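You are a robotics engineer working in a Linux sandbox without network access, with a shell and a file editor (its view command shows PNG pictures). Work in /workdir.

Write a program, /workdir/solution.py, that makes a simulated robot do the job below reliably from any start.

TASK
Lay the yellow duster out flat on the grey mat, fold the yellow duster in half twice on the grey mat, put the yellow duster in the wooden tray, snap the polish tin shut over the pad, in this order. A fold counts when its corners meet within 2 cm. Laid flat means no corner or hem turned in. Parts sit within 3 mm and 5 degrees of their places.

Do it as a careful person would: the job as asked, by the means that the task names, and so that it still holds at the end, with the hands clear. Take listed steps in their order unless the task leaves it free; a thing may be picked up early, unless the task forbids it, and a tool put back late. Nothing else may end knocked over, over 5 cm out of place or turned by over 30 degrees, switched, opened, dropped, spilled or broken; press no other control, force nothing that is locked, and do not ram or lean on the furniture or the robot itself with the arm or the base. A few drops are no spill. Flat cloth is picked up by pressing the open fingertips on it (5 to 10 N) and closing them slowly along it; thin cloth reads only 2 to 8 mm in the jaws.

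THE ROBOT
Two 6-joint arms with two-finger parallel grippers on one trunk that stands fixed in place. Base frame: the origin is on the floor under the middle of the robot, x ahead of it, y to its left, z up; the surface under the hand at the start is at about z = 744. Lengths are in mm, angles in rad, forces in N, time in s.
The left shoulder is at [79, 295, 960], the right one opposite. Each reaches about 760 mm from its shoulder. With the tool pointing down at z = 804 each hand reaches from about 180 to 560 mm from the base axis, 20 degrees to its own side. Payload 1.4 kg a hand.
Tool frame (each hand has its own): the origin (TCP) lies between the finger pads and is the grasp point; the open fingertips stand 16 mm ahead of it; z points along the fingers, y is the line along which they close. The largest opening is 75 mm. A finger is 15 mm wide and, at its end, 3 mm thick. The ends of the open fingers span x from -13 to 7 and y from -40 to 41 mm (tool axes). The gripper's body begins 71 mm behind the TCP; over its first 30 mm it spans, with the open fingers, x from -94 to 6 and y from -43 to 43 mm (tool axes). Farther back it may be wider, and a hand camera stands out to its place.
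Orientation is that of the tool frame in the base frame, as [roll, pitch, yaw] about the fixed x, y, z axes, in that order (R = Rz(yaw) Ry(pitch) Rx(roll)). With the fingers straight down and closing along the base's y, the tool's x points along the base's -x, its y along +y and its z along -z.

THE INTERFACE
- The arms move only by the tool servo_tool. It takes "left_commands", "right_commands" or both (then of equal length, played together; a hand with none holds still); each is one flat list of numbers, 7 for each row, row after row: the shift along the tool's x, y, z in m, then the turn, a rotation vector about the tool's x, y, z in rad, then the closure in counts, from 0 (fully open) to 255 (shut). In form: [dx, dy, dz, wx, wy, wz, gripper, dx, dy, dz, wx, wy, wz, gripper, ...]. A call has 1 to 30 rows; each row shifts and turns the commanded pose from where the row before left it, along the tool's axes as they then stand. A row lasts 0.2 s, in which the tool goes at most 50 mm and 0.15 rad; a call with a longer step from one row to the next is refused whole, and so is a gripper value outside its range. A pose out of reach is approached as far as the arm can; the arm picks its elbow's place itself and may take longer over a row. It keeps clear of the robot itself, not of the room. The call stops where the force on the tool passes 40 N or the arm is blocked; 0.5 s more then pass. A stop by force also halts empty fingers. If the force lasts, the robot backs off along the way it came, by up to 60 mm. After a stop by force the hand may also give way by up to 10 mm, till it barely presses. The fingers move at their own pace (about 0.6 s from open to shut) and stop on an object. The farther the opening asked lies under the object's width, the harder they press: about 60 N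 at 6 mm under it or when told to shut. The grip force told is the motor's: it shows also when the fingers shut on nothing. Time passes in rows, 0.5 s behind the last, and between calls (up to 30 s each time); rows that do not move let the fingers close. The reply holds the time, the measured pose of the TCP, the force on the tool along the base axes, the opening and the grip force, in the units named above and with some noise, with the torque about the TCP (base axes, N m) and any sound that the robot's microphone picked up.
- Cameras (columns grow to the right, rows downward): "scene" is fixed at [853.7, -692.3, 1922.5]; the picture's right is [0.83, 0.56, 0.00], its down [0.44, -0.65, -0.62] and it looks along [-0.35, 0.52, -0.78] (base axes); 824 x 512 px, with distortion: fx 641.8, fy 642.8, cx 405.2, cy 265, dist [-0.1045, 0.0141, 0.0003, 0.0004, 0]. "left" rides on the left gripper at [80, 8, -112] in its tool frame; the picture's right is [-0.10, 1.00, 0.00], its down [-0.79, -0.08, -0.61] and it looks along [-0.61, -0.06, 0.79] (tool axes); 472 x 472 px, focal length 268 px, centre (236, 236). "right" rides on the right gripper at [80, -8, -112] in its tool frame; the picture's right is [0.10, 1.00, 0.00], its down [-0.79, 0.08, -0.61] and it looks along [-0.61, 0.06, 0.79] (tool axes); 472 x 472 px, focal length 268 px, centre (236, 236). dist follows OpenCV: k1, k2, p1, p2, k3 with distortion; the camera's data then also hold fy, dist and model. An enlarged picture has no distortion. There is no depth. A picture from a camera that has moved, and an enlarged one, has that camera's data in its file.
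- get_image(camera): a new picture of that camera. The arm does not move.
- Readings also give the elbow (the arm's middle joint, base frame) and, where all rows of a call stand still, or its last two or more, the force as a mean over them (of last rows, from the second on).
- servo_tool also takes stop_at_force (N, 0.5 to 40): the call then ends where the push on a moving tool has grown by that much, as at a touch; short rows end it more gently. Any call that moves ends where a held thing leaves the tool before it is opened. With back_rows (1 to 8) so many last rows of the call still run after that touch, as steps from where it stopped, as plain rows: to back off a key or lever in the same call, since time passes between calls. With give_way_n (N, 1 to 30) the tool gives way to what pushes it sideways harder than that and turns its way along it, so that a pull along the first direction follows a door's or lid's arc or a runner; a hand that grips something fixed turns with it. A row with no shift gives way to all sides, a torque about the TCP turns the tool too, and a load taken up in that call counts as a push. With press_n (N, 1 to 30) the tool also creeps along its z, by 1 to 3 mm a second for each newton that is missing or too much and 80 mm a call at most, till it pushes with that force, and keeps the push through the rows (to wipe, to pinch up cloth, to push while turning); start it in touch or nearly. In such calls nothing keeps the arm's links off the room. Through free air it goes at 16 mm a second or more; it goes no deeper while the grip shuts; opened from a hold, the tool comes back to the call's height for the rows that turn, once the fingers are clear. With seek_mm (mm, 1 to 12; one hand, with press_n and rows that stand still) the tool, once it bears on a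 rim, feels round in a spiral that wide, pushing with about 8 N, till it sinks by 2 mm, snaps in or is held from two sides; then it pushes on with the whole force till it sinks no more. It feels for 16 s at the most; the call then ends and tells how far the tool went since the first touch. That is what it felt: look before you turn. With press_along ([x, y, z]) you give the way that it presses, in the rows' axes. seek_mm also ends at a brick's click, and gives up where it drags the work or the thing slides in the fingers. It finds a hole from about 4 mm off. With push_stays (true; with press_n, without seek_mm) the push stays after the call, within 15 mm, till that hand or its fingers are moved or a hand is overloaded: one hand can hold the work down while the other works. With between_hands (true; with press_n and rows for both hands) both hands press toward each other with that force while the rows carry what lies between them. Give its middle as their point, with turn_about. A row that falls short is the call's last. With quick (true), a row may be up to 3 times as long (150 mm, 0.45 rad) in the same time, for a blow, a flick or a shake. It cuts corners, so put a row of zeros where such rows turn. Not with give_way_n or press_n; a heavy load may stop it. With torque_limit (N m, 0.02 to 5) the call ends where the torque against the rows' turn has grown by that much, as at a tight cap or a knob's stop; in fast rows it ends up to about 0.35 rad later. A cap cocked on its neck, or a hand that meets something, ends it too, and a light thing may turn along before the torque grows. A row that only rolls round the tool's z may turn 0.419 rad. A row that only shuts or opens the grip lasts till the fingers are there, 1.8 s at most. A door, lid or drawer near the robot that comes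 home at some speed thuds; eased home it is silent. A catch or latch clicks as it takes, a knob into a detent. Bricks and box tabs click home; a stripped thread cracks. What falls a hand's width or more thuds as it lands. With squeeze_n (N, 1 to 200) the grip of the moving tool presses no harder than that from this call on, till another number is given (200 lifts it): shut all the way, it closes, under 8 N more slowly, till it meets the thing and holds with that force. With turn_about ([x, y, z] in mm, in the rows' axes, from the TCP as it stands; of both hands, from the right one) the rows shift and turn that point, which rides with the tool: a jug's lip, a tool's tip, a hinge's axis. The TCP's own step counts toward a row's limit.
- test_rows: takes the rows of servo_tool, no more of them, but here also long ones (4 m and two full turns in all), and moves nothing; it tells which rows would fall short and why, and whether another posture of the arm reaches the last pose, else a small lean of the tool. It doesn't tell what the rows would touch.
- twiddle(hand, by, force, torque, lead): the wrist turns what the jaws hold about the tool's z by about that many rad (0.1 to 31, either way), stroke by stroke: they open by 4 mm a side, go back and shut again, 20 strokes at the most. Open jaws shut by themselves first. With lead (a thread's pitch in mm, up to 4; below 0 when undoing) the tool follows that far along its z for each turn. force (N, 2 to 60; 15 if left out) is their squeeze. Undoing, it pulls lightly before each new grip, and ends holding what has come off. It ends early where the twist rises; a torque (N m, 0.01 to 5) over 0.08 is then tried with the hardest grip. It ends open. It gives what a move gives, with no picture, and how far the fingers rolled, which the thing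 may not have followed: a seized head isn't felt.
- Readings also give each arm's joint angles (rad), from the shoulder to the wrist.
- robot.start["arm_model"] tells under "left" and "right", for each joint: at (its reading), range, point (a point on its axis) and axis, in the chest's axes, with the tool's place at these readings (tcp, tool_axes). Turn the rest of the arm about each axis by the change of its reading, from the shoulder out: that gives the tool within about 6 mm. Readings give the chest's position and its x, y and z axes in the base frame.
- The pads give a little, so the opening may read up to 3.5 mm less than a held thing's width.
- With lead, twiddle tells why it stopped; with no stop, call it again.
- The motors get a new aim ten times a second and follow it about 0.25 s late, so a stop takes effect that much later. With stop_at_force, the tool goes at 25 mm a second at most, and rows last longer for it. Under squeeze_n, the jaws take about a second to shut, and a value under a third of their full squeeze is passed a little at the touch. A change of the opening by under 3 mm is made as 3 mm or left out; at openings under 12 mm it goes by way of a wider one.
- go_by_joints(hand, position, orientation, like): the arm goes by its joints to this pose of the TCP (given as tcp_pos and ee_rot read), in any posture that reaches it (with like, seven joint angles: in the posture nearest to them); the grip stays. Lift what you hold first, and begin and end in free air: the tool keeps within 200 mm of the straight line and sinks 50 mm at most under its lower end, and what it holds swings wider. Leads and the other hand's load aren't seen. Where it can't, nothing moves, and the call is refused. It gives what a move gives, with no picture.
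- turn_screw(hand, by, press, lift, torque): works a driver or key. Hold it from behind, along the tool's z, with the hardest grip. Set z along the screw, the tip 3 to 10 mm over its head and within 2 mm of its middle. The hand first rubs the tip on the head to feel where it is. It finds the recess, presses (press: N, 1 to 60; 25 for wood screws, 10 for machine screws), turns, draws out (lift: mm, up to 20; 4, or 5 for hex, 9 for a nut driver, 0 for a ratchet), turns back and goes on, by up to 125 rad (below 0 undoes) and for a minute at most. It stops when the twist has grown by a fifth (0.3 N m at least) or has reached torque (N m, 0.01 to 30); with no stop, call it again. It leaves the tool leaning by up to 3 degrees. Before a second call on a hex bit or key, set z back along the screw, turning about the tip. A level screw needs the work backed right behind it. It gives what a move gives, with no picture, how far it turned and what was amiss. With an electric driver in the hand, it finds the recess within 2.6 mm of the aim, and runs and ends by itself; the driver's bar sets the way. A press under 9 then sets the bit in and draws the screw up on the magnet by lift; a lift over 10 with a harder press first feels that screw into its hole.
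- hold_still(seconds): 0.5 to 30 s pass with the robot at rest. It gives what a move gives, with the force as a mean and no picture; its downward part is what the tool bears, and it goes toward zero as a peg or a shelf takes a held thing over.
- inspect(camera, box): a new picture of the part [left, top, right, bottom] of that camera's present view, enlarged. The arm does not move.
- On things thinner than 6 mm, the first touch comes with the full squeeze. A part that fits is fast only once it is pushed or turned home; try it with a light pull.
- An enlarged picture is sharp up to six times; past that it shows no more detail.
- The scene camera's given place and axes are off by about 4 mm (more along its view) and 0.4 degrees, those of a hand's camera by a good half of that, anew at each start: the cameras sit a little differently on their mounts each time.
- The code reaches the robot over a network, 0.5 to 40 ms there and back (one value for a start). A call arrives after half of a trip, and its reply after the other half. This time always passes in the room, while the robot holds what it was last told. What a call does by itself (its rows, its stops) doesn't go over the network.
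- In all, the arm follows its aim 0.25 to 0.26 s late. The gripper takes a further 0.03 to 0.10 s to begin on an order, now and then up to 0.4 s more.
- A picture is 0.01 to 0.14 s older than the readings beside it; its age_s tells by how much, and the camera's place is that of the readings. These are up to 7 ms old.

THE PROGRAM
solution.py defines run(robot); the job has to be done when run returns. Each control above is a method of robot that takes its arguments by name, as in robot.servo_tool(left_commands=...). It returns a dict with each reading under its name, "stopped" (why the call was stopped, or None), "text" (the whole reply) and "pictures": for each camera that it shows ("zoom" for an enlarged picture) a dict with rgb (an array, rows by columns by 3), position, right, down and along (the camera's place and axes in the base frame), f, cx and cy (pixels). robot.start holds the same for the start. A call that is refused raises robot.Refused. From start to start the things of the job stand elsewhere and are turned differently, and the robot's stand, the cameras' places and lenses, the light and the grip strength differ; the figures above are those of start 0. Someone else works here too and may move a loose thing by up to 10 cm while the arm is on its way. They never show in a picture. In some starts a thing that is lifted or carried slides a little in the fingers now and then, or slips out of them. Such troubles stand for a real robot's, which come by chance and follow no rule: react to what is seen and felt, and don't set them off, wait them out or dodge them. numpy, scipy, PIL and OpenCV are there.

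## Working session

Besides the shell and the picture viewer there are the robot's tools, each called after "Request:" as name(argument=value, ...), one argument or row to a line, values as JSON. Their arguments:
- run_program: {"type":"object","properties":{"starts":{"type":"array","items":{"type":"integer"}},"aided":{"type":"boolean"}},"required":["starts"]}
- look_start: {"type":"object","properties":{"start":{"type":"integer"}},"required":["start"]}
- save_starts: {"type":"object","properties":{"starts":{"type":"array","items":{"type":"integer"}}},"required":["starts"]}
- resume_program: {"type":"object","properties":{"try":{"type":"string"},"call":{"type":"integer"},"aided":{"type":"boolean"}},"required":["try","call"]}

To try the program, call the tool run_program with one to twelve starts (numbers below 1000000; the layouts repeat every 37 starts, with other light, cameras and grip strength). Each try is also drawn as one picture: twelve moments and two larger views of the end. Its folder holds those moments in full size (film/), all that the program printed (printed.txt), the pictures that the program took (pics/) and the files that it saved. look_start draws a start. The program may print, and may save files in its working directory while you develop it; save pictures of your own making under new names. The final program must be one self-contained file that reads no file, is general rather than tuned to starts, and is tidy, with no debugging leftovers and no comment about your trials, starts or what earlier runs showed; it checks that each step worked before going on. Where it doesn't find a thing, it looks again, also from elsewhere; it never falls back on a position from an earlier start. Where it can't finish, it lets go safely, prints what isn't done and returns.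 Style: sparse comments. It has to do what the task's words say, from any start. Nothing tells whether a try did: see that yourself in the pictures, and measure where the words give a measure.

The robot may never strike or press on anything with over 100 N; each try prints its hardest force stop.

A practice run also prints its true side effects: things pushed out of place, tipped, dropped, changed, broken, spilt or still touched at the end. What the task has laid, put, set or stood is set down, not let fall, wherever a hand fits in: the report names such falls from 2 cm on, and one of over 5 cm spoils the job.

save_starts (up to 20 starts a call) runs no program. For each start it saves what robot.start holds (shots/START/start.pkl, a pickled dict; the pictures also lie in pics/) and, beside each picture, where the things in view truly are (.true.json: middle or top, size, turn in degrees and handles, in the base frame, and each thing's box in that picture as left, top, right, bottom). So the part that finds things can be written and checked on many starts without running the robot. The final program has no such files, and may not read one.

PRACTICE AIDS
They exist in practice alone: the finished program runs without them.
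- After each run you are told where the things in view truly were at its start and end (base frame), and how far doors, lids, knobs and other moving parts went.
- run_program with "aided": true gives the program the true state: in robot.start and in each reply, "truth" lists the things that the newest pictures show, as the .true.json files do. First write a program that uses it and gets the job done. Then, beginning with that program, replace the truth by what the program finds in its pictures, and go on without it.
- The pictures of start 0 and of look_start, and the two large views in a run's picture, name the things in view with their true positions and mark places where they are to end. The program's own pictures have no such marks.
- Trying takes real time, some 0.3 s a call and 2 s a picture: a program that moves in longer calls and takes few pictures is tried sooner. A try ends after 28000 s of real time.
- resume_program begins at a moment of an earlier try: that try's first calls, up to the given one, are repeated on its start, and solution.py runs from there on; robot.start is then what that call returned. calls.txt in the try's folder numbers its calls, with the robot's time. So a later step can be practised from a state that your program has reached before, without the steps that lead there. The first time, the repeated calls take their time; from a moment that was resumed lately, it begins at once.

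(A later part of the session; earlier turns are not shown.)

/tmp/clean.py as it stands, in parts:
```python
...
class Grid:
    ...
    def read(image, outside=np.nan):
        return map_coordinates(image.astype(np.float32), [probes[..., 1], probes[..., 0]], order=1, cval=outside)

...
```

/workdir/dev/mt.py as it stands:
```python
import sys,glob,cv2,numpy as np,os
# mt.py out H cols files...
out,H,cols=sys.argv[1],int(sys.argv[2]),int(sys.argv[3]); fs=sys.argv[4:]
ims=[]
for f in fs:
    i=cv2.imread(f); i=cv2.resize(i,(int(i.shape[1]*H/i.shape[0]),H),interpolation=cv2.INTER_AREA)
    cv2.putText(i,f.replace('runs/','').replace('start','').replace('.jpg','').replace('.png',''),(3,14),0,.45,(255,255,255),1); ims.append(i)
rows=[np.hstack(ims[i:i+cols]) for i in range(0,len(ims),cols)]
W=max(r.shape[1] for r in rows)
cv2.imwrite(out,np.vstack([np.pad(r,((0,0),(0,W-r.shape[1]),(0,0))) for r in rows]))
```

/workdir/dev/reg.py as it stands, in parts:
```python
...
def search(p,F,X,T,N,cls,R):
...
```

```bash
cd /workdir; for s in 110 98; do awk '/^FLAT/{c++} c==1' runs/078_start$s/log.txt | grep -v "sighted" | awk '/^STRIP/{print; exit} {print}' | cut -c1-200; echo; done
```

```text
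FLAT lengths [356.8 350.7 351.5 353.6] dent 5.92 area 1.04 yaw 0.51 TRUE [[294, 116, 745], [299, -241, 749], [652, -236, 749], [649, 114, 745]] pairs [355. 353. 350. 350.] all 502 top 751.0
  #231 servo_tool t=264.4 w=768 14  l[471, 110, 903] F[-2, 1, 1] g74.7 r[473, -235, 898] F[-1, 0, 0] g74.5
VIEW 35 #234 t=264 A=1.02 corners [[294, 116, 745], [299, -241, 749], [652, -236, 749], [649, 114, 745]] open 1.0 top 751.0
VIEW 36 #235 t=264 A=0.82 corners [[294, 116, 745], [299, -241, 749], [652, -236, 749], [649, 114, 745]] open 1.0 top 751.0
  #236 servo_tool t=266.8 w=772 4  l[467, 103, 793] F[0, 0, 1] g39.7
  #237 servo_tool t=267.5 w=773 1  l[468, 107, 770] F[0, -1, 1] g39.7
  #238 servo_tool t=269.1 w=776 5 {'press_n': 8} l[467, 108, 760] F[0, -1, 9] g39.7
   uneven 0.95 slope -0.5 outer 0.95 -0.5
  #239 servo_tool t=270.0 w=779 2 {'press_n': 8} l[468, 108, 760] F[-3, -1, 6] g39.7
   uneven 0.22 slope -1.19 outer 0.22 -1.19
  #240 servo_tool t=274.3 w=796 7 {'press_n': 8} l[472, 109, 759] F[-2, 0, 8] g0.0
NIP left => 0.0 at [468.  112.8] err [-1.1  1.3 -4.7] att [ -2.9   0.  -90.4]
  #241 servo_tool t=276.1 w=800 6  l[466, 111, 898] F[0, 1, -1] g74.7
VIEW 37 #242 t=276 A=0.80 corners [[312, 125, 745], [299, -232, 749], [652, -230, 749], [635, 123, 746]] open 0.97 top 757.0
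  #243 servo_tool t=277.8 w=802 4  l[462, 111, 799] F[0, 0, 1] g39.7
  #244 servo_tool t=278.6 w=804 1  l[460, 111, 769] F[-3, 1, 0] g39.7
  #245 servo_tool t=280.1 w=807 5 {'press_n': 8} l[460, 111, 760] F[-2, 0, 9] g39.7
   uneven 0.94 slope -0.14 outer 0.94 -0.14
  #246 servo_tool t=281.0 w=810 2 {'press_n': 8} l[461, 112, 760] F[-1, 0, 8] g39.7
   uneven 0.75 slope -0.82 outer 0.75 -0.82
  #247 servo_tool t=281.9 w=811 2 {'press_n': 8} l[461, 112, 760] F[-2, 0, 8] g39.5
   uneven -0.82 slope -2.13 outer -0.82 -2.13
  #248 servo_tool t=282.9 w=813 2 {'press_n': 8} l[461, 112, 759] F[1, -2, 12] g39.5
  #249 servo_tool t=286.8 w=824 7 {'press_n': 8} l[461, 112, 760] F[1, -1, 11] g1.7
NIP left => 1.7 at [459.7 116.4] err [-0.9  1.7 -3.8] att [ -2.9  -0.1 -88.6]
VIEW 38 #250 t=287 A=0.76 corners [[326, 132, 745], [298, -225, 749], [652, -224, 749], [623, 129, 745]] open 0.94 top 765.0
  #251 servo_tool t=288.4 w=829 4  r[469, -226, 791] F[0, 0, 1] g39.7
  #252 servo_tool t=289.1 w=831 1  r[469, -225, 766] F[0, 0, 0] g39.7
  #253 servo_tool t=290.7 w=835 5 {'press_n': 8} r[469, -226, 758] F[-2, 1, 10] g39.7
   uneven -0.92 slope -0.08 outer 0.92 0.08
  #254 servo_tool t=291.6 w=837 2 {'press_n': 8} r[469, -227, 758] F[-2, 0, 9] g39.7
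   uneven 0.5 slope 1.19 outer -0.5 -1.19
  #255 servo_tool t=292.6 w=839 2 {'press_n': 8} r[469, -227, 758] F[-2, 2, 9] g39.7
  #256 servo_tool t=295.9 w=848 7 {'press_n': 8} r[474, -228, 758] F[0, 1, 10] g2.1
NIP right => 2.1 at [ 468.5 -213.2] err [-1.2  0.  -2. ] att [ 2.9  0.2 93.1]
VIEW 39 #259 t=296 A=0.92 corners [[326, 128, 745], [317, -230, 749], [638, -228, 749], [623, 126, 745]] open 0.9 top 766.0
LOPSIDED left None 152.12 TRUE [[326, 128, 745], [317, -230, 749], [638, -228, 749], [623, 126, 745]] pairs [297. 321. 321. 297.] all 473 top 766.0 [462.2 120.3 740.3]
LOPSIDED right 168.18 156.7 TRUE [[326, 128, 745], [317, -230, 749], [638, -228, 749], [623, 126, 745]] pairs [297. 321. 321. 297.] all 473 top 766.0 [ 472.3 -215.4  741.9]
  #260 servo_tool t=298.2 w=858 5  l[459, 113, 952] F[0, -1, -1] g1.7 r[473, -228, 956] F[1, 0, 0] g2.1
  #261 servo_tool t=300.4 w=863 8  l[569, -15, 964] F[-3, 2, -2] g1.7 r[577, -353, 955] F[2, 0, 0] g2.1
SNAP 40 half corners [[602, 6, 820], [577, -347, 778], [602, -362, 779], [619, -20, 791]] open 0.15 top 968.0 [579.5 -10.5 947.9] [ 579.  -340.9  939.1]
  #263 servo_tool t=303.4 w=874 12  l[319, -20, 769] F[1, -2, -1] g1.7 r[324, -353, 766] F[1, 0, 0] g2.1
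  #264 servo_tool t=304.7 w=877 3  l[304, -21, 769] F[1, -1, 0] g30.0 r[306, -354, 766] F[2, 0, 0] g30.0
  #265 servo_tool t=305.7 w=880 2  l[304, -21, 848] F[0, 0, -1] g30.0 r[307, -352, 844] F[0, -1, -1] g30.0
  #266 servo_tool t=308.6 w=882 12  l[319, 67, 1024] F[0, -1, 0] g75.0 r[342, -189, 1020] F[-1, -1, -1] g75.0
VIEW 41 #269 t=309 A=0.53 corners [[453, 5, 745], [487, -353, 745], [487, -373, 748], [497, -18, 747]] open 0.52 top 760.0
STRIP lengths [349.2 162.4 380.6 192.1] dent 28.48 flat was [356.8 350.7 351.5 353.6] TRUE [[453, 5, 745], [487, -353, 745], [487, -373, 748], [497, -18, 747]] pairs [50. 20. 20. 50.] all 380 top 760.

FLAT lengths [346.9 345.8 344.2 338.9] dent 10.1 area 0.99 yaw 2.01 TRUE [[310, -288, 745], [658, -275, 753], [658, 77, 745], [309, 64, 745]] pairs [348. 348. 349. 349.] all 504 top 757.0
  #270 servo_tool t=315.5 w=943 15  l[485, 73, 901] F[0, 0, 0] g74.6 r[477, -265, 906] F[-1, 0, 0] g73.1
VIEW 38 #273 t=316 A=1.00 corners [[310, -288, 745], [658, -275, 753], [658, 77, 745], [309, 64, 745]] open 0.97 top 757.0
VIEW 39 #274 t=316 A=0.79 corners [[310, -288, 745], [658, -275, 753], [658, 77, 745], [309, 64, 745]] open 0.97 top 757.0
  #275 servo_tool t=317.5 w=947 4  l[481, 70, 794] F[0, -1, 1] g40.3
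  #276 servo_tool t=318.2 w=948 1  l[480, 71, 768] F[-1, 0, 1] g40.3
  #277 servo_tool t=319.7 w=950 5 {'press_n': 8} l[479, 71, 760] F[2, -1, 10] g40.3
   uneven 0.97 slope -0.29 outer 0.97 -0.29
  #278 servo_tool t=320.6 w=952 2 {'press_n': 8} l[480, 72, 760] F[-3, 1, 7] g40.3
   uneven -0.24 slope -1.16 outer -0.24 -1.16
  #279 servo_tool t=328.5 w=969 7 {'press_n': 8} l[482, 72, 760] F[-2, 0, 8] g0.0
NIP left => 0.0 at [481.9  59.1] err [-1.8 -0.3 -2.4] att [ -2.9  -0.2 -86.8]
  #280 servo_tool t=330.3 w=971 5  l[483, 72, 892] F[3, -1, 1] g74.8
VIEW 40 #281 t=330 A=0.77 corners [[309, -283, 745], [659, -274, 753], [648, 80, 745], [323, 74, 745]] open 0.95 top 759.0
  #282 servo_tool t=331.9 w=972 4  l[479, 69, 797] F[-3, 1, 0] g39.8
  #283 servo_tool t=332.6 w=973 1  l[481, 69, 770] F[2, 0, 0] g39.8
  #284 servo_tool t=334.1 w=977 5 {'press_n': 8} l[480, 69, 761] F[2, -2, 11] g39.8
   uneven 0.98 slope 0.45 outer 0.98 0.45
  #285 servo_tool t=335.0 w=979 2 {'press_n': 8} l[481, 70, 760] F[-3, 1, 6] g39.8
   uneven 0.14 slope -0.53 outer 0.14 -0.53
  #286 servo_tool t=342.1 w=995 7 {'press_n': 8} l[477, 71, 760] F[-1, 0, 10] g2.9
NIP left => 2.9 at [479.   57.8] err [ 2.3  0.2 -2.7] att [ -2.9  -0.2 -86.1]
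VIEW 41 #287 t=342 A=0.31 corners [[307, -278, 745], [659, -274, 753], [649, 80, 745], [332, 79, 745]] open 0.94 top 760.0
  #288 servo_tool t=343.6 w=999 4  r[482, -267, 791] F[0, -1, 1] g40.3
  #289 servo_tool t=344.3 w=1000 1  r[479, -265, 767] F[0, 1, 1] g40.3
  #290 servo_tool t=345.8 w=1003 5 {'press_n': 8} r[479, -265, 758] F[-2, 0, 10] g40.3
   uneven 0.67 slope -0.13 outer 0.67 -0.13
  #291 servo_tool t=346.7 w=1005 2 {'press_n': 8} r[479, -264, 759] F[-2, -2, 9] g40.2
   uneven -0.77 slope -1.34 outer -0.77 -1.34
  #292 servo_tool t=347.6 w=1007 2 {'press_n': 8} r[479, -265, 759] F[0, -2, 11] g40.3
  #293 servo_tool t=355.1 w=1024 7 {'press_n': 8} r[480, -263, 758] F[0, -2, 9] g3.1
NIP right => 3.1 at [ 479.7 -265. ] err [-1.9 -0.4 -2.5] att [ -2.9  -0.1 -88.9]
VIEW 42 #296 t=355 A=0.93 corners [[321, -282, 745], [643, -278, 753], [650, 76, 745], [331, 76, 745]] open 0.91 top 761.0
LOPSIDED left None 163.73 TRUE [[321, -282, 745], [643, -278, 753], [650, 76, 745], [331, 76, 745]] pairs [322. 322. 319. 319.] all 486 top 761.0 [478.8  59.2 741.9]
LOPSIDED right 162.89 159.49 TRUE [[321, -282, 745], [643, -278, 753], [650, 76, 745], [331, 76, 745]] pairs [322. 322. 319. 319.] all 486 top 761.0 [ 478.5 -266.1  739.3]
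  #297 servo_tool t=357.4 w=1033 5  l[479, 72, 949] F[1, 0, 0] g2.7 r[478, -260, 956] F[2, 0, 1] g2.2
  #298 servo_tool t=359.3 w=1038 7  l[570, -21, 954] F[-2, 1, 0] g2.7 r[576, -364, 962] F[-2, 1, -1] g2.2
SNAP 43 half corners [[587, -371, 787], [605, -380, 792], [603, -33, 781], [594, -21, 811]] open 0.09 top 965.0 [576.7 -36.8 948.6] [ 580.  -368.3  945. ]
  #300 servo_tool t=362.2 w=1049 12  l[321, -21, 767] F[2, -2, 1] g2.7 r[326, -360, 766] F[1, 0, 0] g2.1
  #301 servo_tool t=363.9 w=1053 3  l[305, -20, 766] F[0, 0, 0] g30.4 r[309, -360, 766] F[2, 0, -1] g30.1
  #302 servo_tool t=364.8 w=1055 2  l[306, -21, 845] F[0, 1, -1] g30.4 r[308, -359, 843] F[0, 0, 0] g30.1
  #303 servo_tool t=368.1 w=1057 14  l[294, 34, 1036] F[-1, 0, -1] g75.0 r[341, -236, 1021] F[-1, 0, -1] g75.0
VIEW 44 #306 t=368 A=0.52 corners [[491, -369, 746], [489, -376, 755], [497, -23, 745], [465, -12, 748]] open 0.53 top 760.0
STRIP lengths [353.6 161.8 362.1 189.1] dent 15.73 flat was [346.9 345.8 344.2 338.9] TRUE [[491, -369, 746], [489, -376, 755], [497, -23, 745], [465, -12, 748]] pairs [12. 12. 34. 34.] all 365 top 76
```

```bash
cd /workdir; grep -E "stopped|SETBACK|^LAY|^VIEW" runs/078_start106/log.txt | sed -n 22,60p | cut -c1-220; python3 dev/mt.py /tmp/a.jpg 380 5 runs/078_start106/v{20,22,24,25,26}.jpg runs/078_start83/v30.jpg runs/078_start90/v{2[4-9],3[0-4]}.jpg runs/078_start90/g3*.jpg 2>&1 | tail -1; ls runs/078_start90 | tr '\n' ' '
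```

```text
VIEW 23 #141 t=161 A=0.57 corners [[508, -359, 745], [510, -340, 745], [653, -60, 745], [325, -62, 747]] open 0.57 top 797.0
  #155 servo_tool t=178.8 w=534 9  l[427, -50, 917] F[6, -2, -16] g2.1 r[470, -260, 994] F[1, 7, -7] g3.9 stops so far: 1, the hardest at 40 N stopped in row 7 (left hand): the force on the tool passed its limit at 40 N 
  #156 servo_tool t=180.0 w=538 6  l[437, -38, 922] F[6, -3, -20] g2.1 r[462, -235, 1026] F[3, 10, -15] g4.1 stops so far: 2, the hardest at 40 N stopped in row 4 (left hand): the force on the tool passed its limit at 40
  #157 servo_tool t=181.1 w=542 6  l[441, -34, 918] F[5, -3, -13] g2.1 r[459, -224, 1037] F[2, 11, -19] g3.9 stops so far: 3, the hardest at 52 N stopped in row 3 (right hand): the force on the tool passed its limit at 5
SETBACK the arm was stopped on its way
  #158 servo_tool t=182.2 w=546 9  l[449, -53, 912] F[2, -1, -4] g2.1 r[478, -239, 1028] F[-1, 13, -20] g3.9 stops so far: 4, the hardest at 52 N stopped in row 3 (right hand): the force on the tool passed its limit at 4
VIEW 24 #164 t=186 A=0.40 corners [[376, -236, 745], [436, -227, 747], [654, -71, 745], [416, -18, 745]] open 0.41 top 807.0
LAY pair 2.24 [490.2   3.8] [ 382.3 -235.3] q 0.15 0.66 links 0.0 0.0 False
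VIEW 25 #168 t=190 A=0.41 corners [[376, -236, 745], [436, -227, 747], [654, -71, 745], [416, -18, 745]] open 0.41 top 807.0
  #184 servo_tool t=208.7 w=624 1  l[484, -39, 803] F[-2, 0, -15] g2.2 r[394, -183, 828] F[-2, -1, 0] g1.5 stops so far: 5, the hardest at 52 N stopped in row 1 (left hand): the force on the tool passed its limit at 46 N
  #185 servo_tool t=209.9 w=630 1  l[485, -40, 803] F[1, 0, -9] g2.2 r[391, -184, 829] F[0, 0, 1] g1.5 stops so far: 6, the hardest at 52 N stopped in row 1 (left hand): the force on the tool passed its limit at 40 N (th
SETBACK the arm was stopped on its way
VIEW 26 #192 t=230 A=0.38 corners [[385, -224, 745], [435, -227, 746], [654, -70, 745], [454, -28, 745]] open 0.4 top 805.0
LAY pair 1.84 [501.3  -0.2] [ 383.  -215.6] q 0.12 0.35 links 0.0 0.0 True
VIEW 27 #196 t=234 A=0.39 corners [[385, -224, 745], [435, -227, 746], [654, -70, 745], [454, -28, 745]] open 0.4 top 805.0
  #212 servo_tool t=253.1 w=766 1  l[488, -40, 800] F[0, -1, -10] g2.4 r[395, -192, 830] F[-1, 0, 0] g7.7 stops so far: 7, the hardest at 52 N stopped in row 1 (left hand): the force on the tool passed its limit at 40 N 
  #214 servo_tool t=254.6 w=772 9  l[488, -39, 800] F[-2, 0, -16] g2.4 r[393, -193, 832] F[-1, 1, 0] g7.7 stops so far: 8, the hardest at 52 N stopped in row 2 (left hand): the force on the tool passed its limit at 40 N 
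  #215 servo_tool t=255.8 w=777 9  l[485, -38, 803] F[1, -1, -14] g2.4 r[405, -206, 887] F[0, -1, 0] g7.7 stops so far: 9, the hardest at 52 N stopped in row 4 (left hand): the force on the tool passed its limit at 40 N 
  #216 servo_tool t=256.9 w=785 9  l[483, -39, 807] F[-1, 1, -11] g2.4 r[414, -216, 928] F[2, 0, 1] g7.8 stops so far: 10, the hardest at 52 N stopped in row 4 (left hand): the force on the tool passed its limit at 40 N 
SETBACK the arm was stopped on its way
VIEW 28 #223 t=277 A=0.38 corners [[424, -257, 762], [427, -255, 746], [641, -55, 745], [441, -33, 751]] open 0.4 top 797.0
VIEW 29 #227 t=283 A=0.42 corners [[424, -257, 762], [427, -255, 746], [641, -55, 745], [441, -33, 751]] open 0.4 top 797.0
  #235 servo_tool t=295.4 w=894 30  l[383, -255, 992] F[0, 7, -3] g2.9 left hand out of reach, approached as far as the arm can: row 17 (row 17: the arm would meet the other arm; short by 16.0 mm and 0.052 rad) stops so 
VIEW 30 #243 t=305 A=0.16 corners [[491, 28, 758], [512, -160, 755], [598, -73, 745], [438, -111, 745]] open 0.18 top 821.0
VIEW 31 #247 t=312 A=0.21 corners [[491, 28, 758], [512, -160, 755], [598, -73, 745], [438, -111, 745]] open 0.18 top 821.0
  #255 servo_tool t=323.5 w=963 30  r[485, -100, 916] F[1, 6, -12] g1.8 stops so far: 12, the hardest at 52 N stopped in row 8 (right hand): the force on the tool passed its limit at 40 N (the readings are from after the
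  #256 servo_tool t=324.8 w=967 16  r[482, -114, 915] F[0, 5, -11] g1.8 stops so far: 13, the hardest at 52 N stopped in row 4 (right hand): the force on the tool passed its limit at 48 N (the readings are from after the
  #257 servo_tool t=326.5 w=972 15  r[478, -130, 917] F[1, 8, -13] g1.7 stops so far: 14, the hardest at 52 N stopped in row 4 (right hand): the force on the tool passed its limit at 46 N (the readings are from after the
SETBACK the arm was stopped on its way
VIEW 32 #266 t=334 A=0.15 corners [[472, -51, 791], [494, -159, 751], [498, -206, 745], [440, -110, 745]] open 0.17 top 809.0
VIEW 33 #270 t=340 A=0.18 corners [[472, -51, 791], [494, -159, 751], [498, -206, 745], [440, -110, 745]] open 0.17 top 809.0
  #281 servo_tool t=353.8 w=1035 28  r[480, -114, 899] F[0, 4, -10] g2.2 stops so far: 15, the hardest at 52 N stopped in row 4 (right hand): the force on the tool passed its limit at 42 N (the readings are from after th
  #282 servo_tool t=355.5 w=1040 13  r[478, -121, 899] F[2, 7, -10] g2.2 stops so far: 16, the hardest at 53 N stopped in row 3 (right hand): the force on the tool passed its limit at 53 N (the readings are from after th
  #283 servo_tool t=356.9 w=1044 13  r[479, -125, 899] F[0, 8, -14] g2.2 stops so far: 17, the hardest at 58 N stopped in row 3 (right hand): the force on the tool passed its limit at 58 N (the readings are from after th
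SETBACK the arm was stopped on its way
VIEW 34 #292 t=370 A=0.15 corners [[459, -46, 789], [497, -153, 747], [505, -182, 749], [440, -110, 745]] open 0.17 top 812.0
VIEW 35 #296 t=376 A=0.16 corners [[459, -46, 789], [497, -153, 747], [505, -182, 749], [440, -110, 745]] open 0.17 top 812.0
  #305 servo_tool t=388.6 w=1119 29  r[415, -138, 1033] F[4, 4, -9] g2.7 stops so far: 18, the hardest at 58 N stopped in row 9 (right hand): the force on the tool passed its limit at 56 N (the readings are from after th
  #307 servo_tool t=393.0 w=1134 5  r[495, -339, 824] F[0, 4, -1] g2.7 stops so far: 19, the hardest at 58 N stopped in row 4 (right hand): the arm was blocked; the commanded pose is now the measured one
AttributeError: 'NoneType' object has no attribute 'shape'
b17.jpg b18.jpg b19.jpg b20.jpg calib.txt calls.txt film film.png g40.jpg g40.pkl g41.jpg g41.pkl g42.jpg g42.pkl g43.jpg g43.pkl log.txt o01.pkl o02.pkl o04.pkl o05.pkl o06.pkl o07.pkl o08.pkl o10.pkl o11.pkl o12.pkl o13.pkl o14.pkl o16.pkl o21.pkl o22.pkl o23.pkl o24.pkl o26.pkl o27.pkl o28.pkl o29.pkl o30.pkl o33.pkl o36.pkl o37.pkl o39.pkl pics pr31.jpg pr32.jpg pr34.jpg pr35.jpg pr38.jpg printed.txt solution.py v01.jpg v02.jpg v03.jpg v04.jpg v05.jpg v06.jpg v07.jpg v08.jpg v09.jpg v10.jpg v11.jpg v12.jpg v13.jpg v14.jpg v15.jpg v16.jpg v21.jpg v22.jpg v23.jpg v24.jpg v25.jpg v26.jpg v27.jpg v28.jpg v29.jpg v30.jpg v33.jpg v36.jpg v37.jpg v39.jpg 
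```

```bash
cd /workdir; python3 dev/mt.py /tmp/a.jpg 380 5 runs/078_start106/v{20,22,24,26}.jpg runs/078_start83/v30.jpg runs/078_start90/v{26,33,36,37,39}.jpg runs/078_start90/{pr38,g40}.jpg runs/078_start78/b20.jpg runs/078_start93/b46.jpg runs/078_start83/b17.jpg; grep -E "^(VIEW|PEEK|ENDS|PIN|IRON|STRIP)" runs/078_start90/log.txt | tail -16 | cut -c1-230
```

```text
VIEW 28 #187 t=210 A=0.53 corners [[563, -362, 748], [555, -5, 748], [556, -5, 745], [558, -364, 746]] open 0.5 top 756.0
VIEW 29 #199 t=225 A=0.52 corners [[560, -356, 748], [550, 0, 747], [553, -1, 745], [556, -359, 746]] open 0.49 top 766.0
VIEW 30 #201 t=225 A=0.52 corners [[560, -356, 748], [550, 0, 747], [553, -1, 745], [556, -359, 746]] open 0.49 top 766.0
PEEK 31 right nip [543.5 -24.4 741.7] 6.1 [-3.2  3.8 14.3] TRUE [[566, -349, 749], [549, -19, 749], [557, -19, 750], [557, -356, 746]] pairs [12.  8.  8. 12.] all 337 top 767.0
PEEK 32 right raised peel 0.70 TRUE [[565, -349, 749], [549, -97, 785], [547, -31, 782], [557, -356, 746]] pairs [11. 66. 66. 11.] all 327 top 804.0
VIEW 33 #220 t=243 A=0.52 corners [[570, -347, 749], [550, 3, 745], [546, 0, 745], [557, -356, 746]] open 0.49 top 768.0
PEEK 34 right nip [551.9 -19.2 741. ] 2.2 [-6.   3.2 13.3] TRUE [[579, -337, 748], [552, -13, 747], [559, -10, 744], [558, -353, 745]] pairs [27.  8.  8. 27.] all 343 top 769.0
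PEEK 35 right raised peel 0.00 TRUE [[579, -337, 748], [552, -93, 786], [558, -92, 783], [558, -353, 745]] pairs [27.  7.  7. 27.] all 264 top 806.0
VIEW 36 #232 t=258 A=0.35 corners [[609, -115, 749], [547, 51, 918], [546, 64, 919], [586, -131, 745]] open 0.3 top 928.0
ENDS guessed [ 395.4 -149.8  560.5 -145. ] seen [ 426.8 -149.1  608.6 -125.9] 5.73 TRUE [[609, -115, 749], [547, 51, 918], [546, 64, 919], [586, -131, 745]] pairs [28. 13. 13. 28.] all 264 top 928.0
VIEW 37 #234 t=261 A=0.26 corners [[609, -115, 749], [585, -24, 809], [586, -11, 810], [586, -131, 745]] open 0.3 top 820.0
ENDS shift [1.4 0.2] TRUE [[609, -115, 749], [585, -24, 809], [586, -11, 810], [586, -131, 745]] pairs [28. 13. 13. 28.] all 136 top 820.0
PEEK 38 right laid [ 583.5 -100.9  756.7] 2.2 [ 1.3  0.7 -0.5] TRUE [[611, -116, 747], [584, -99, 761], [584, -86, 761], [586, -132, 745]] pairs [30. 13. 13. 30.] all 49 top 772.0
VIEW 39 #241 t=272 A=0.21 corners [[611, -116, 747], [583, -99, 760], [583, -86, 761], [586, -132, 745]] open 0.26 top 772.0
PIN -2.93 149.82
IRON [  9.9 -75.2  -1.8] [-3.1  1.9  1.8] [-2.8  5.5 22.1] [-0.  -0.1  0. ]
```

View /tmp/a.jpg

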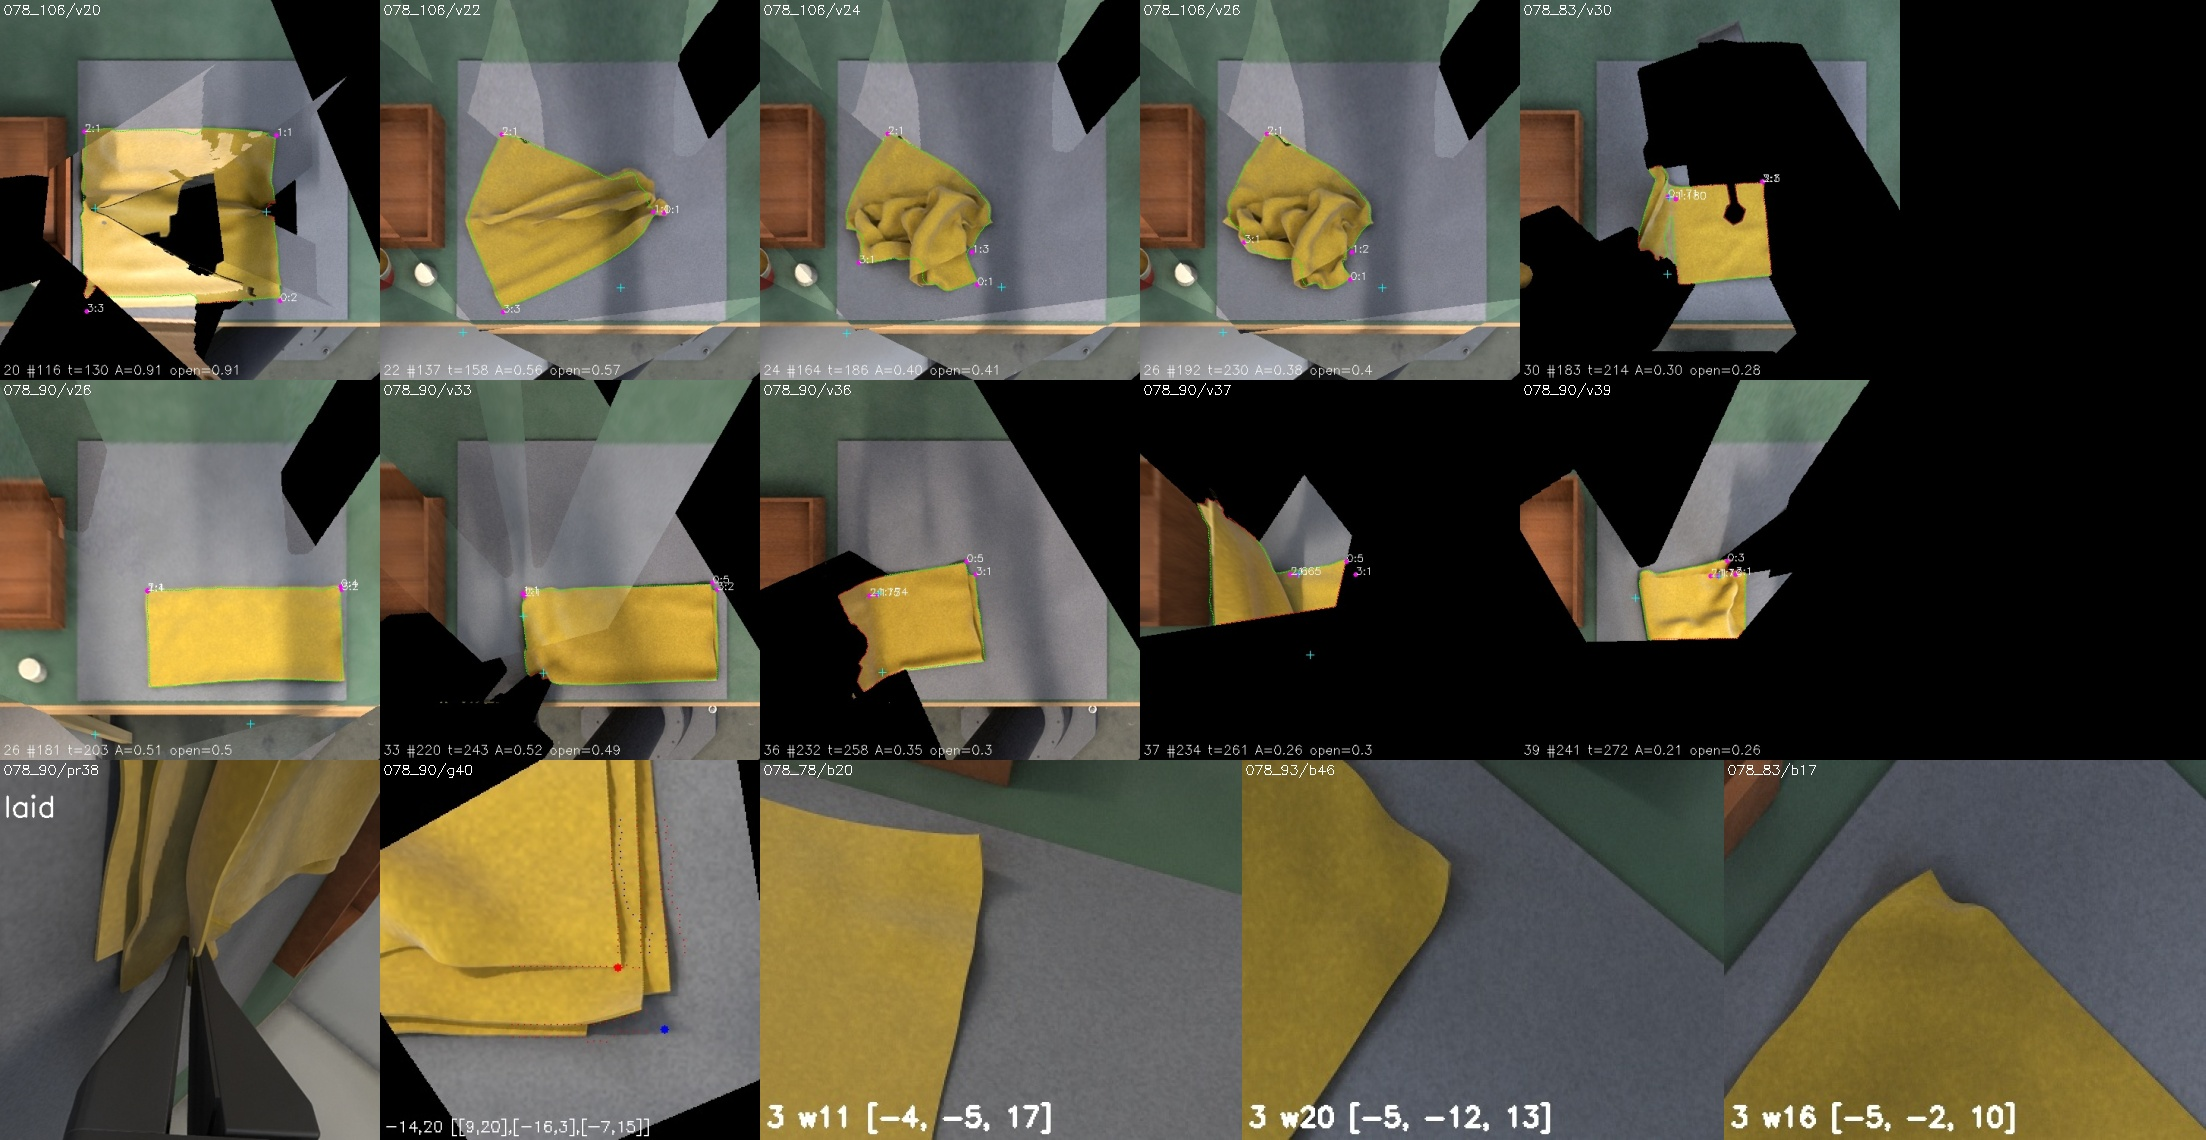

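```bash
cd /workdir; cat > dev/mp.py <<'E'
import glob,re,sys,numpy as np
for d in sorted(glob.glob('runs/0[4-7]*_start*')):
    try: L=open(d+'/log.txt').read().split('\n')
    except: continue
    for i,l in enumerate(L):
        if not l.startswith('FLAT'): continue
        o=[];ts=[];strip=''
        for m in L[i+1:i+150]:
            if m.startswith('  #'):
                ts.append(float(re.search(r't=(\S+)',m).group(1)))
                if " 7 {'press_n': 8}" in m: dur=ts[-1]-ts[-2]
            if m.startswith('NIP'): o.append(f"{m.split()[1][0]}{m.split()[3]}({dur:.0f}s,{re.search(r'att .(.*).',m).group(1).split()[0].split('.')[0]})")
            if m.startswith('STRIP'):
                q=re.search(r'pairs \[(.*?)\]',m); strip=sorted(set(int(float(x)) for x in q.group(1).split())) if q else ''; break
            if m.startswith(('SETBACK','LAY')): strip=m[:30]; break
        print(d[5:].ljust(13),*o,strip)
E
python3 dev/mp.py | tail -60
```

```text
052_start12   l2.2(2s,-2) r1.4(2s,2) [3, 12]
052_start13   l2.1(3s,-2) r1.8(2s,2) [22, 34]
052_start14   l2.1(4s,-5) r2.1(3s,2) [10, 24]
052_start15   l3.7(7s,-2) r2.2(3s,2) [4, 8]
052_start17   l2.1(3s,-20) r2.1(4s,-2) [8, 28]
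052_start20   l2.0(4s,-5) r2.0(4s,2) [2, 4]
052_start21   l2.3(3s,-14) r2.0(3s,2) [2, 7]
052_start24   l2.1(2s,-2) r2.3(3s,2) [6, 14]
052_start25   l2.1(3s,-2) r2.1(2s,2) [3, 15]
052_start26   l2.0(3s,-2) r2.0(3s,2) [8, 14]
052_start6    l2.1(4s,-2) r2.5(7s,2) [6]
052_start7    l2.1(3s,-31) r2.8(8s,-2) [8, 11]
075_start30   l2.2(3s,-2) r2.0(3s,2) [3]
075_start32   l2.2(3s,-17) r2.2(4s,-2) [19, 20]
075_start34   l1.7(7s,-8) r1.7(3s,2) [18, 32]
075_start36   l2.2(4s,-2) r2.6(8s,2) [3, 6]
075_start38   l8.7(7s,-28) r2.3(2s,-2) SETBACK the duster slipped out
075_start41   l2.1(3s,-22) r2.1(3s,-2) [6, 21]
075_start43   l2.2(2s,-2) r2.2(7s,2) [10, 12]
075_start47   l2.2(4s,-5) r2.4(3s,-2) [6, 7]
075_start53   l1.9(8s,-8) r2.2(4s,2) [4, 28]
075_start56   l1.7(2s,-31) r0.0(8s,8) r2.0(2s,11) [22, 32]
075_start56   l2.0(3s,-2) r2.0(3s,-2) [5, 14]
075_start66   l2.3(3s,-2) r2.1(8s,2) [7, 21]
078_start104  l2.2(3s,-2) r2.0(2s,2) l2.0(2s,-2) [2, 4]
078_start106  l1.5(2s,-20) r3.4(7s,-2) r1.8(3s,-2) SETBACK the duster slipped out
078_start110  l0.0(4s,-2) l1.7(4s,-2) r2.1(3s,2) [20, 50]
078_start110  l2.9(12s,-2) r2.1(3s,2) 
078_start78   l2.0(3s,-20) r2.2(3s,-2) [9, 21]
078_start83   l2.2(2s,-2) r2.2(2s,2) [4, 20]
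078_start90   l2.1(2s,-14) r2.1(2s,2) [3, 6]
078_start93   l2.2(2s,-2) r2.2(2s,2) r1.9(7s,2) [4, 16]
078_start98   l0.0(8s,-2) l2.9(7s,-2) r3.1(8s,-2) [12, 34]
```

```bash
cd /workdir; python3 - <<'E'
import glob,re,numpy as np
for d in ['runs/075_start46','runs/075_start38','runs/075_start34','runs/078_start93','runs/078_start81']+sorted(glob.glob('runs/0[4-5]*_start*'))[::9]:
    try: T=np.array([[float(a),float(b)] for a,b in re.findall(r't=(\S+) w=(\d+)',open(d+'/log.txt').read())])
    except: continue
    if len(T)<50: continue
    n=len(glob.glob(d.split('_')[0]+'_*'))
    ws=np.linspace(T[0,1],T[-1,1],7); ts=np.interp(ws,T[:,1],T[:,0]); print(d,n,T[-1],(np.diff(ws)/np.diff(ts)).round(1))
print()
for d in sorted(glob.glob('runs/0[4-7]*_start*')):
    try: L=open(d+'/log.txt').read().split('\n')
    except: continue
    for l in L:
        if l.startswith('STRIP') and 'TRUE' in l:
            s=np.array(re.search(r'lengths \[(.*?)\]',l).group(1).split(),float); C=np.array(eval(re.search(r'TRUE (\[\[.*?\]\])',l).group(1))); C=C[C[:,1].argsort()]
            m=[]
            for P in (C[:2],C[2:]):
                P=P[P[:,2].argsort()]; m.append((P[1]-P[0]).astype(int).tolist())
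            print(d[5:],s[[1,3]],s[[0,2]],re.search(r'dent (\S+)',l).group(1),m)
E
```

```text
runs/075_start46 12 [ 790.1 1755. ] [2.3 2.6 2.3 2.1 2.1 2.1]
runs/075_start38 12 [ 852.9 1750. ] [2.3 2.5 2.  2.  2.3 1.6]
runs/075_start34 12 [ 780.3 1748. ] [2.5 2.2 2.  2.5 2.1 2.2]
runs/078_start93 12 [ 464.2 1202. ] [3.2 3.1 2.7 2.6 2.  2.4]
runs/078_start81 12 [ 416.6 1203. ] [3.1 3.3 2.9 3.5 2.3 2.6]
runs/040_start0 1 [238.1 213. ] [2.4 3.  2.5 3.1 1.7 2.9]
runs/043_start3 10 [ 82.7 102. ] [1.7 2.  1.  0.9 1.6 1. ]
runs/044_start35 8 [73. 90.] [1.5 1.1 1.3 1.1 1.5 1.1]
runs/045_start28 12 [183.8 414. ] [2.  1.7 3.  2.4 2.7 2.3]
runs/046_start16 12 [336. 816.] [2.5 2.2 3.  3.1 2.2 1.9]
runs/049_start29 12 [320.8 739. ] [2.4 1.9 2.2 2.1 2.7 2.8]
runs/050_start19 12 [331.6 666. ] [1.8 2.2 1.3 2.  3.  2.7]
runs/051_start1 12 [ 613.5 1501. ] [2.1 2.2 2.6 3.8 2.2 2.3]
runs/051_start5 12 [ 626.2 1501. ] [2.2 2.  3.2 3.8 2.3 1.9]
runs/052_start24 12 [456.7 917. ] [2.  2.5 1.7 2.7 2.6 1.3]

045_start0 [174.6 171.9] [355.7 354.6] 7.9 [[1, 8, 0], [0, -2, 6]]
045_start10 [174.1 172.9] [355.4 355.9] 5.02 [[-1, 5, 5], [1, -1, 3]]
045_start19 [176.9 169.6] [352.9 356.1] 9.68 [[2, 3, 1], [-2, -9, 10]]
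045_start29 [172.1 175.8] [354.8 354.4] 6.98 [[4, 1, 2], [-16, -18, 19]]
045_start5 [169.9 173.2] [357. 355.] 4.23 [[0, 2, 6], [-11, -8, 11]]
046_start0 [173.4 172.9] [355.1 354.9] 5.42 [[2, 3, 0], [-1, 2, 1]]
046_start5 [169.9 171.3] [358.1 354.4] 4.45 [[1, 1, 6], [0, -2, 6]]
049_start0 [172.7 169.4] [355.3 356.9] 5.91 [[-4, 15, 2], [1, 5, 1]]
049_start2 [166.9 172.1] [356.  355.6] 6.86 [[0, 2, 8], [-15, -27, 14]]
049_start22 [168.1 171.4] [354.5 355. ] 5.58 [[1, -4, 1], [-2, -3, 5]]
049_start29 [170.  172.5] [354.7 354.6] 5.09 [[0, 3, 13], [-2, -4, 7]]
049_start5 [169.8 169.2] [358.5 356. ] 7.11 [[1, -3, 10], [1, -5, 2]]
049_start9 [173.1 168.7] [354.9 352.7] 6.94 [[1, 5, 2], [0, -6, 3]]
050_start0 [175.7 171.2] [355.2 353.6] 5.78 [[0, 4, 6], [2, 0, 5]]
050_start10 [169.8 170.2] [356.7 353.9] 4.37 [[0, 2, 11], [0, -2, 5]]
050_start19 [170.2 175.2] [355.4 355.9] 6.6 [[6, 3, 2], [0, -2, 2]]
050_start2 [172.3 175.7] [356.6 353.8] 4.79 [[3, 3, 4], [-1, -1, 11]]
050_start22 [174.8 172.9] [353.8 355.7] 6.3 [[-1, 6, 5], [-2, -2, 2]]
050_start29 [169.9 174. ] [354.  356.5] 5.07 [[4, 1, 5], [-14, -20, 24]]
050_start3 [163.5 184.9] [359.3 363.9] 29.86 [[-1, 17, 0], [21, -26, 13]]
050_start4 [173.7 174.5] [357.4 353.7] 7.33 [[0, -1, 1], [-10, -19, 21]]
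050_start5 [171.8 173.4] [357.8 354.3] 8.38 [[1, 4, 9], [-3, -3, 5]]
050_start9 [174.1 168.3] [351.1 357.1] 12.16 [[4, -3, 2], [-8, -10, 11]]
051_start0 [172.6 172.9] [355.3 355.3] 3.75 [[2, 2, 2], [2, 3, 5]]
051_start1 [171.9 171. ] [359.1 369.5] 18.4 [[-4, -28, 7], [-2, -21, 22]]
051_start16 [173.4 167.6] [350.9 354.9] 13.82 [[0, -3, 6], [1, -9, 3]]
051_start19 [174.3 173.5] [356.2 355.3] 7.28 [[0, 1, 4], [-6, 5, 0]]
051_start19 [171.4 175.3] [357.5 356. ] 4.03 [[0, -1, 1], [-1, -5, 6]]
051_start2 [173.5 175.9] [357.4 352.4] 4.85 [[4, 2, 6], [-4, 0, 10]]
051_start29 [174.4 174.7] [356.5 356. ] 4.62 [[0, 5, 6], [2, 0, 1]]
051_start4 [170.3 171.7] [355.2 354.9] 5.14 [[1, 3, 0], [-1, -3, 2]]
051_start5 [170.8 172.8] [358.2 356. ] 9.39 [[2, 1, 5], [1, -3, 1]]
051_start9 [173.7 175.1] [357.4 355.5] 4.95 [[0, 1, 4], [-12, -17, 12]]
052_start12 [167.7 178.5] [351.2 355.4] 7.62 [[2, 1, 2], [-1, -2, 12]]
052_start13 [176.7 171. ] [357.1 374.4] 26.09 [[-22, -26, 3], [-4, 21, 7]]
052_start14 [170.2 177.5] [357.2 357.5] 5.92 [[6, 8, 0], [14, 16, 12]]
052_start15 [171.7 174.6] [354.5 355. ] 11.96 [[1, 0, 4], [-1, -6, 5]]
052_start17 [176.6 158.6] [355.  360.6] 18.35 [[2, 8, 0], [21, -19, 3]]
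052_start20 [172.1 176.1] [354.3 354.3] 6.15 [[0, 3, 2], [1, -1, 1]]
052_start21 [171.4 173.6] [355.8 355.5] 9.43 [[2, 1, 0], [-1, -3, 6]]
052_start24 [171.4 175.9] [357.3 355. ] 9.0 [[4, 4, 1], [0, 3, 14]]
052_start25 [173.1 176.4] [354.8 356.7] 3.98 [[-4, 10, 10], [1, 2, 2]]
052_start26 [171.1 172.8] [356.5 355.5] 5.17 [[-2, 5, 13], [-4, -1, 7]]
052_start6 [173.3 176.4] [355.8 356.7] 5.51 [[4, 4, 0], [1, -2, 6]]
052_start7 [173.7 172.4] [356.1 351.3] 9.84 [[2, 8, 1], [-10, -4, 1]]
075_start30 [170.8 175.4] [355.  350.9] 4.71 [[0, 1, 3], [1, 1, 3]]
075_start32 [170.1 176.7] [355.7 356.3] 9.32 [[-11, -2, 15], [11, 2, 17]]
075_start34 [183.6 160.1] [355.2 370.1] 20.68 [[-27, -16, 3], [1, 18, 0]]
075_start36 [169.9 170.2] [354.2 356.6] 13.15 [[1, 2, 2], [-2, -5, 2]]
075_start41 [174.2 175.8] [355.6 354.8] 5.67 [[2, 1, 6], [-6, -17, 10]]
075_start43 [173.7 173.1] [355.6 353.3] 3.61 [[-3, -2, 11], [1, -9, 4]]
075_start47 [169.4 168. ] [354.8 356.9] 3.93 [[3, -2, 6], [0, -6, 2]]
075_start53 [171.4 175.7] [356.8 353.1] 8.93 [[3, 2, 0], [-14, -18, 16]]
075_start56 [173.4 172.8] [356.2 370.8] 16.96 [[2, 22, 4], [-28, 15, 5]]
075_start56 [172.8 168.1] [354.2 353.6] 5.32 [[-7, 4, 11], [2, -3, 4]]
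075_start66 [170.6 172.8] [355.7 354.9] 5.61 [[5, 4, 3], [-12, -12, 13]]
078_start104 [172.6 176.7] [356. 352.] 6.02 [[1, 4, 1], [0, 0, 2]]
078_start110 [162.4 192.1] [349.2 380.6] 28.48 [[0, -20, 3], [44, -23, 2]]
078_start78 [171.8 176.5] [357.  356.7] 7.21 [[-2, 8, 4], [-3, -8, 19]]
078_start83 [170.7 174.6] [358.7 356.7] 6.01 [[-1, -3, 2], [-8, -14, 12]]
078_start90 [165.1 177. ] [356.3 355.5] 6.84 [[5, 2, 2], [-1, 0, 3]]
078_start93 [170.5 173.3] [355.6 352.5] 4.52 [[2, 0, 4], [-5, -7, 13]]
078_start98 [161.8 189.1] [353.6 362.1] 15.73 [[-2, -7, 9], [-32, 11, 3]]
```

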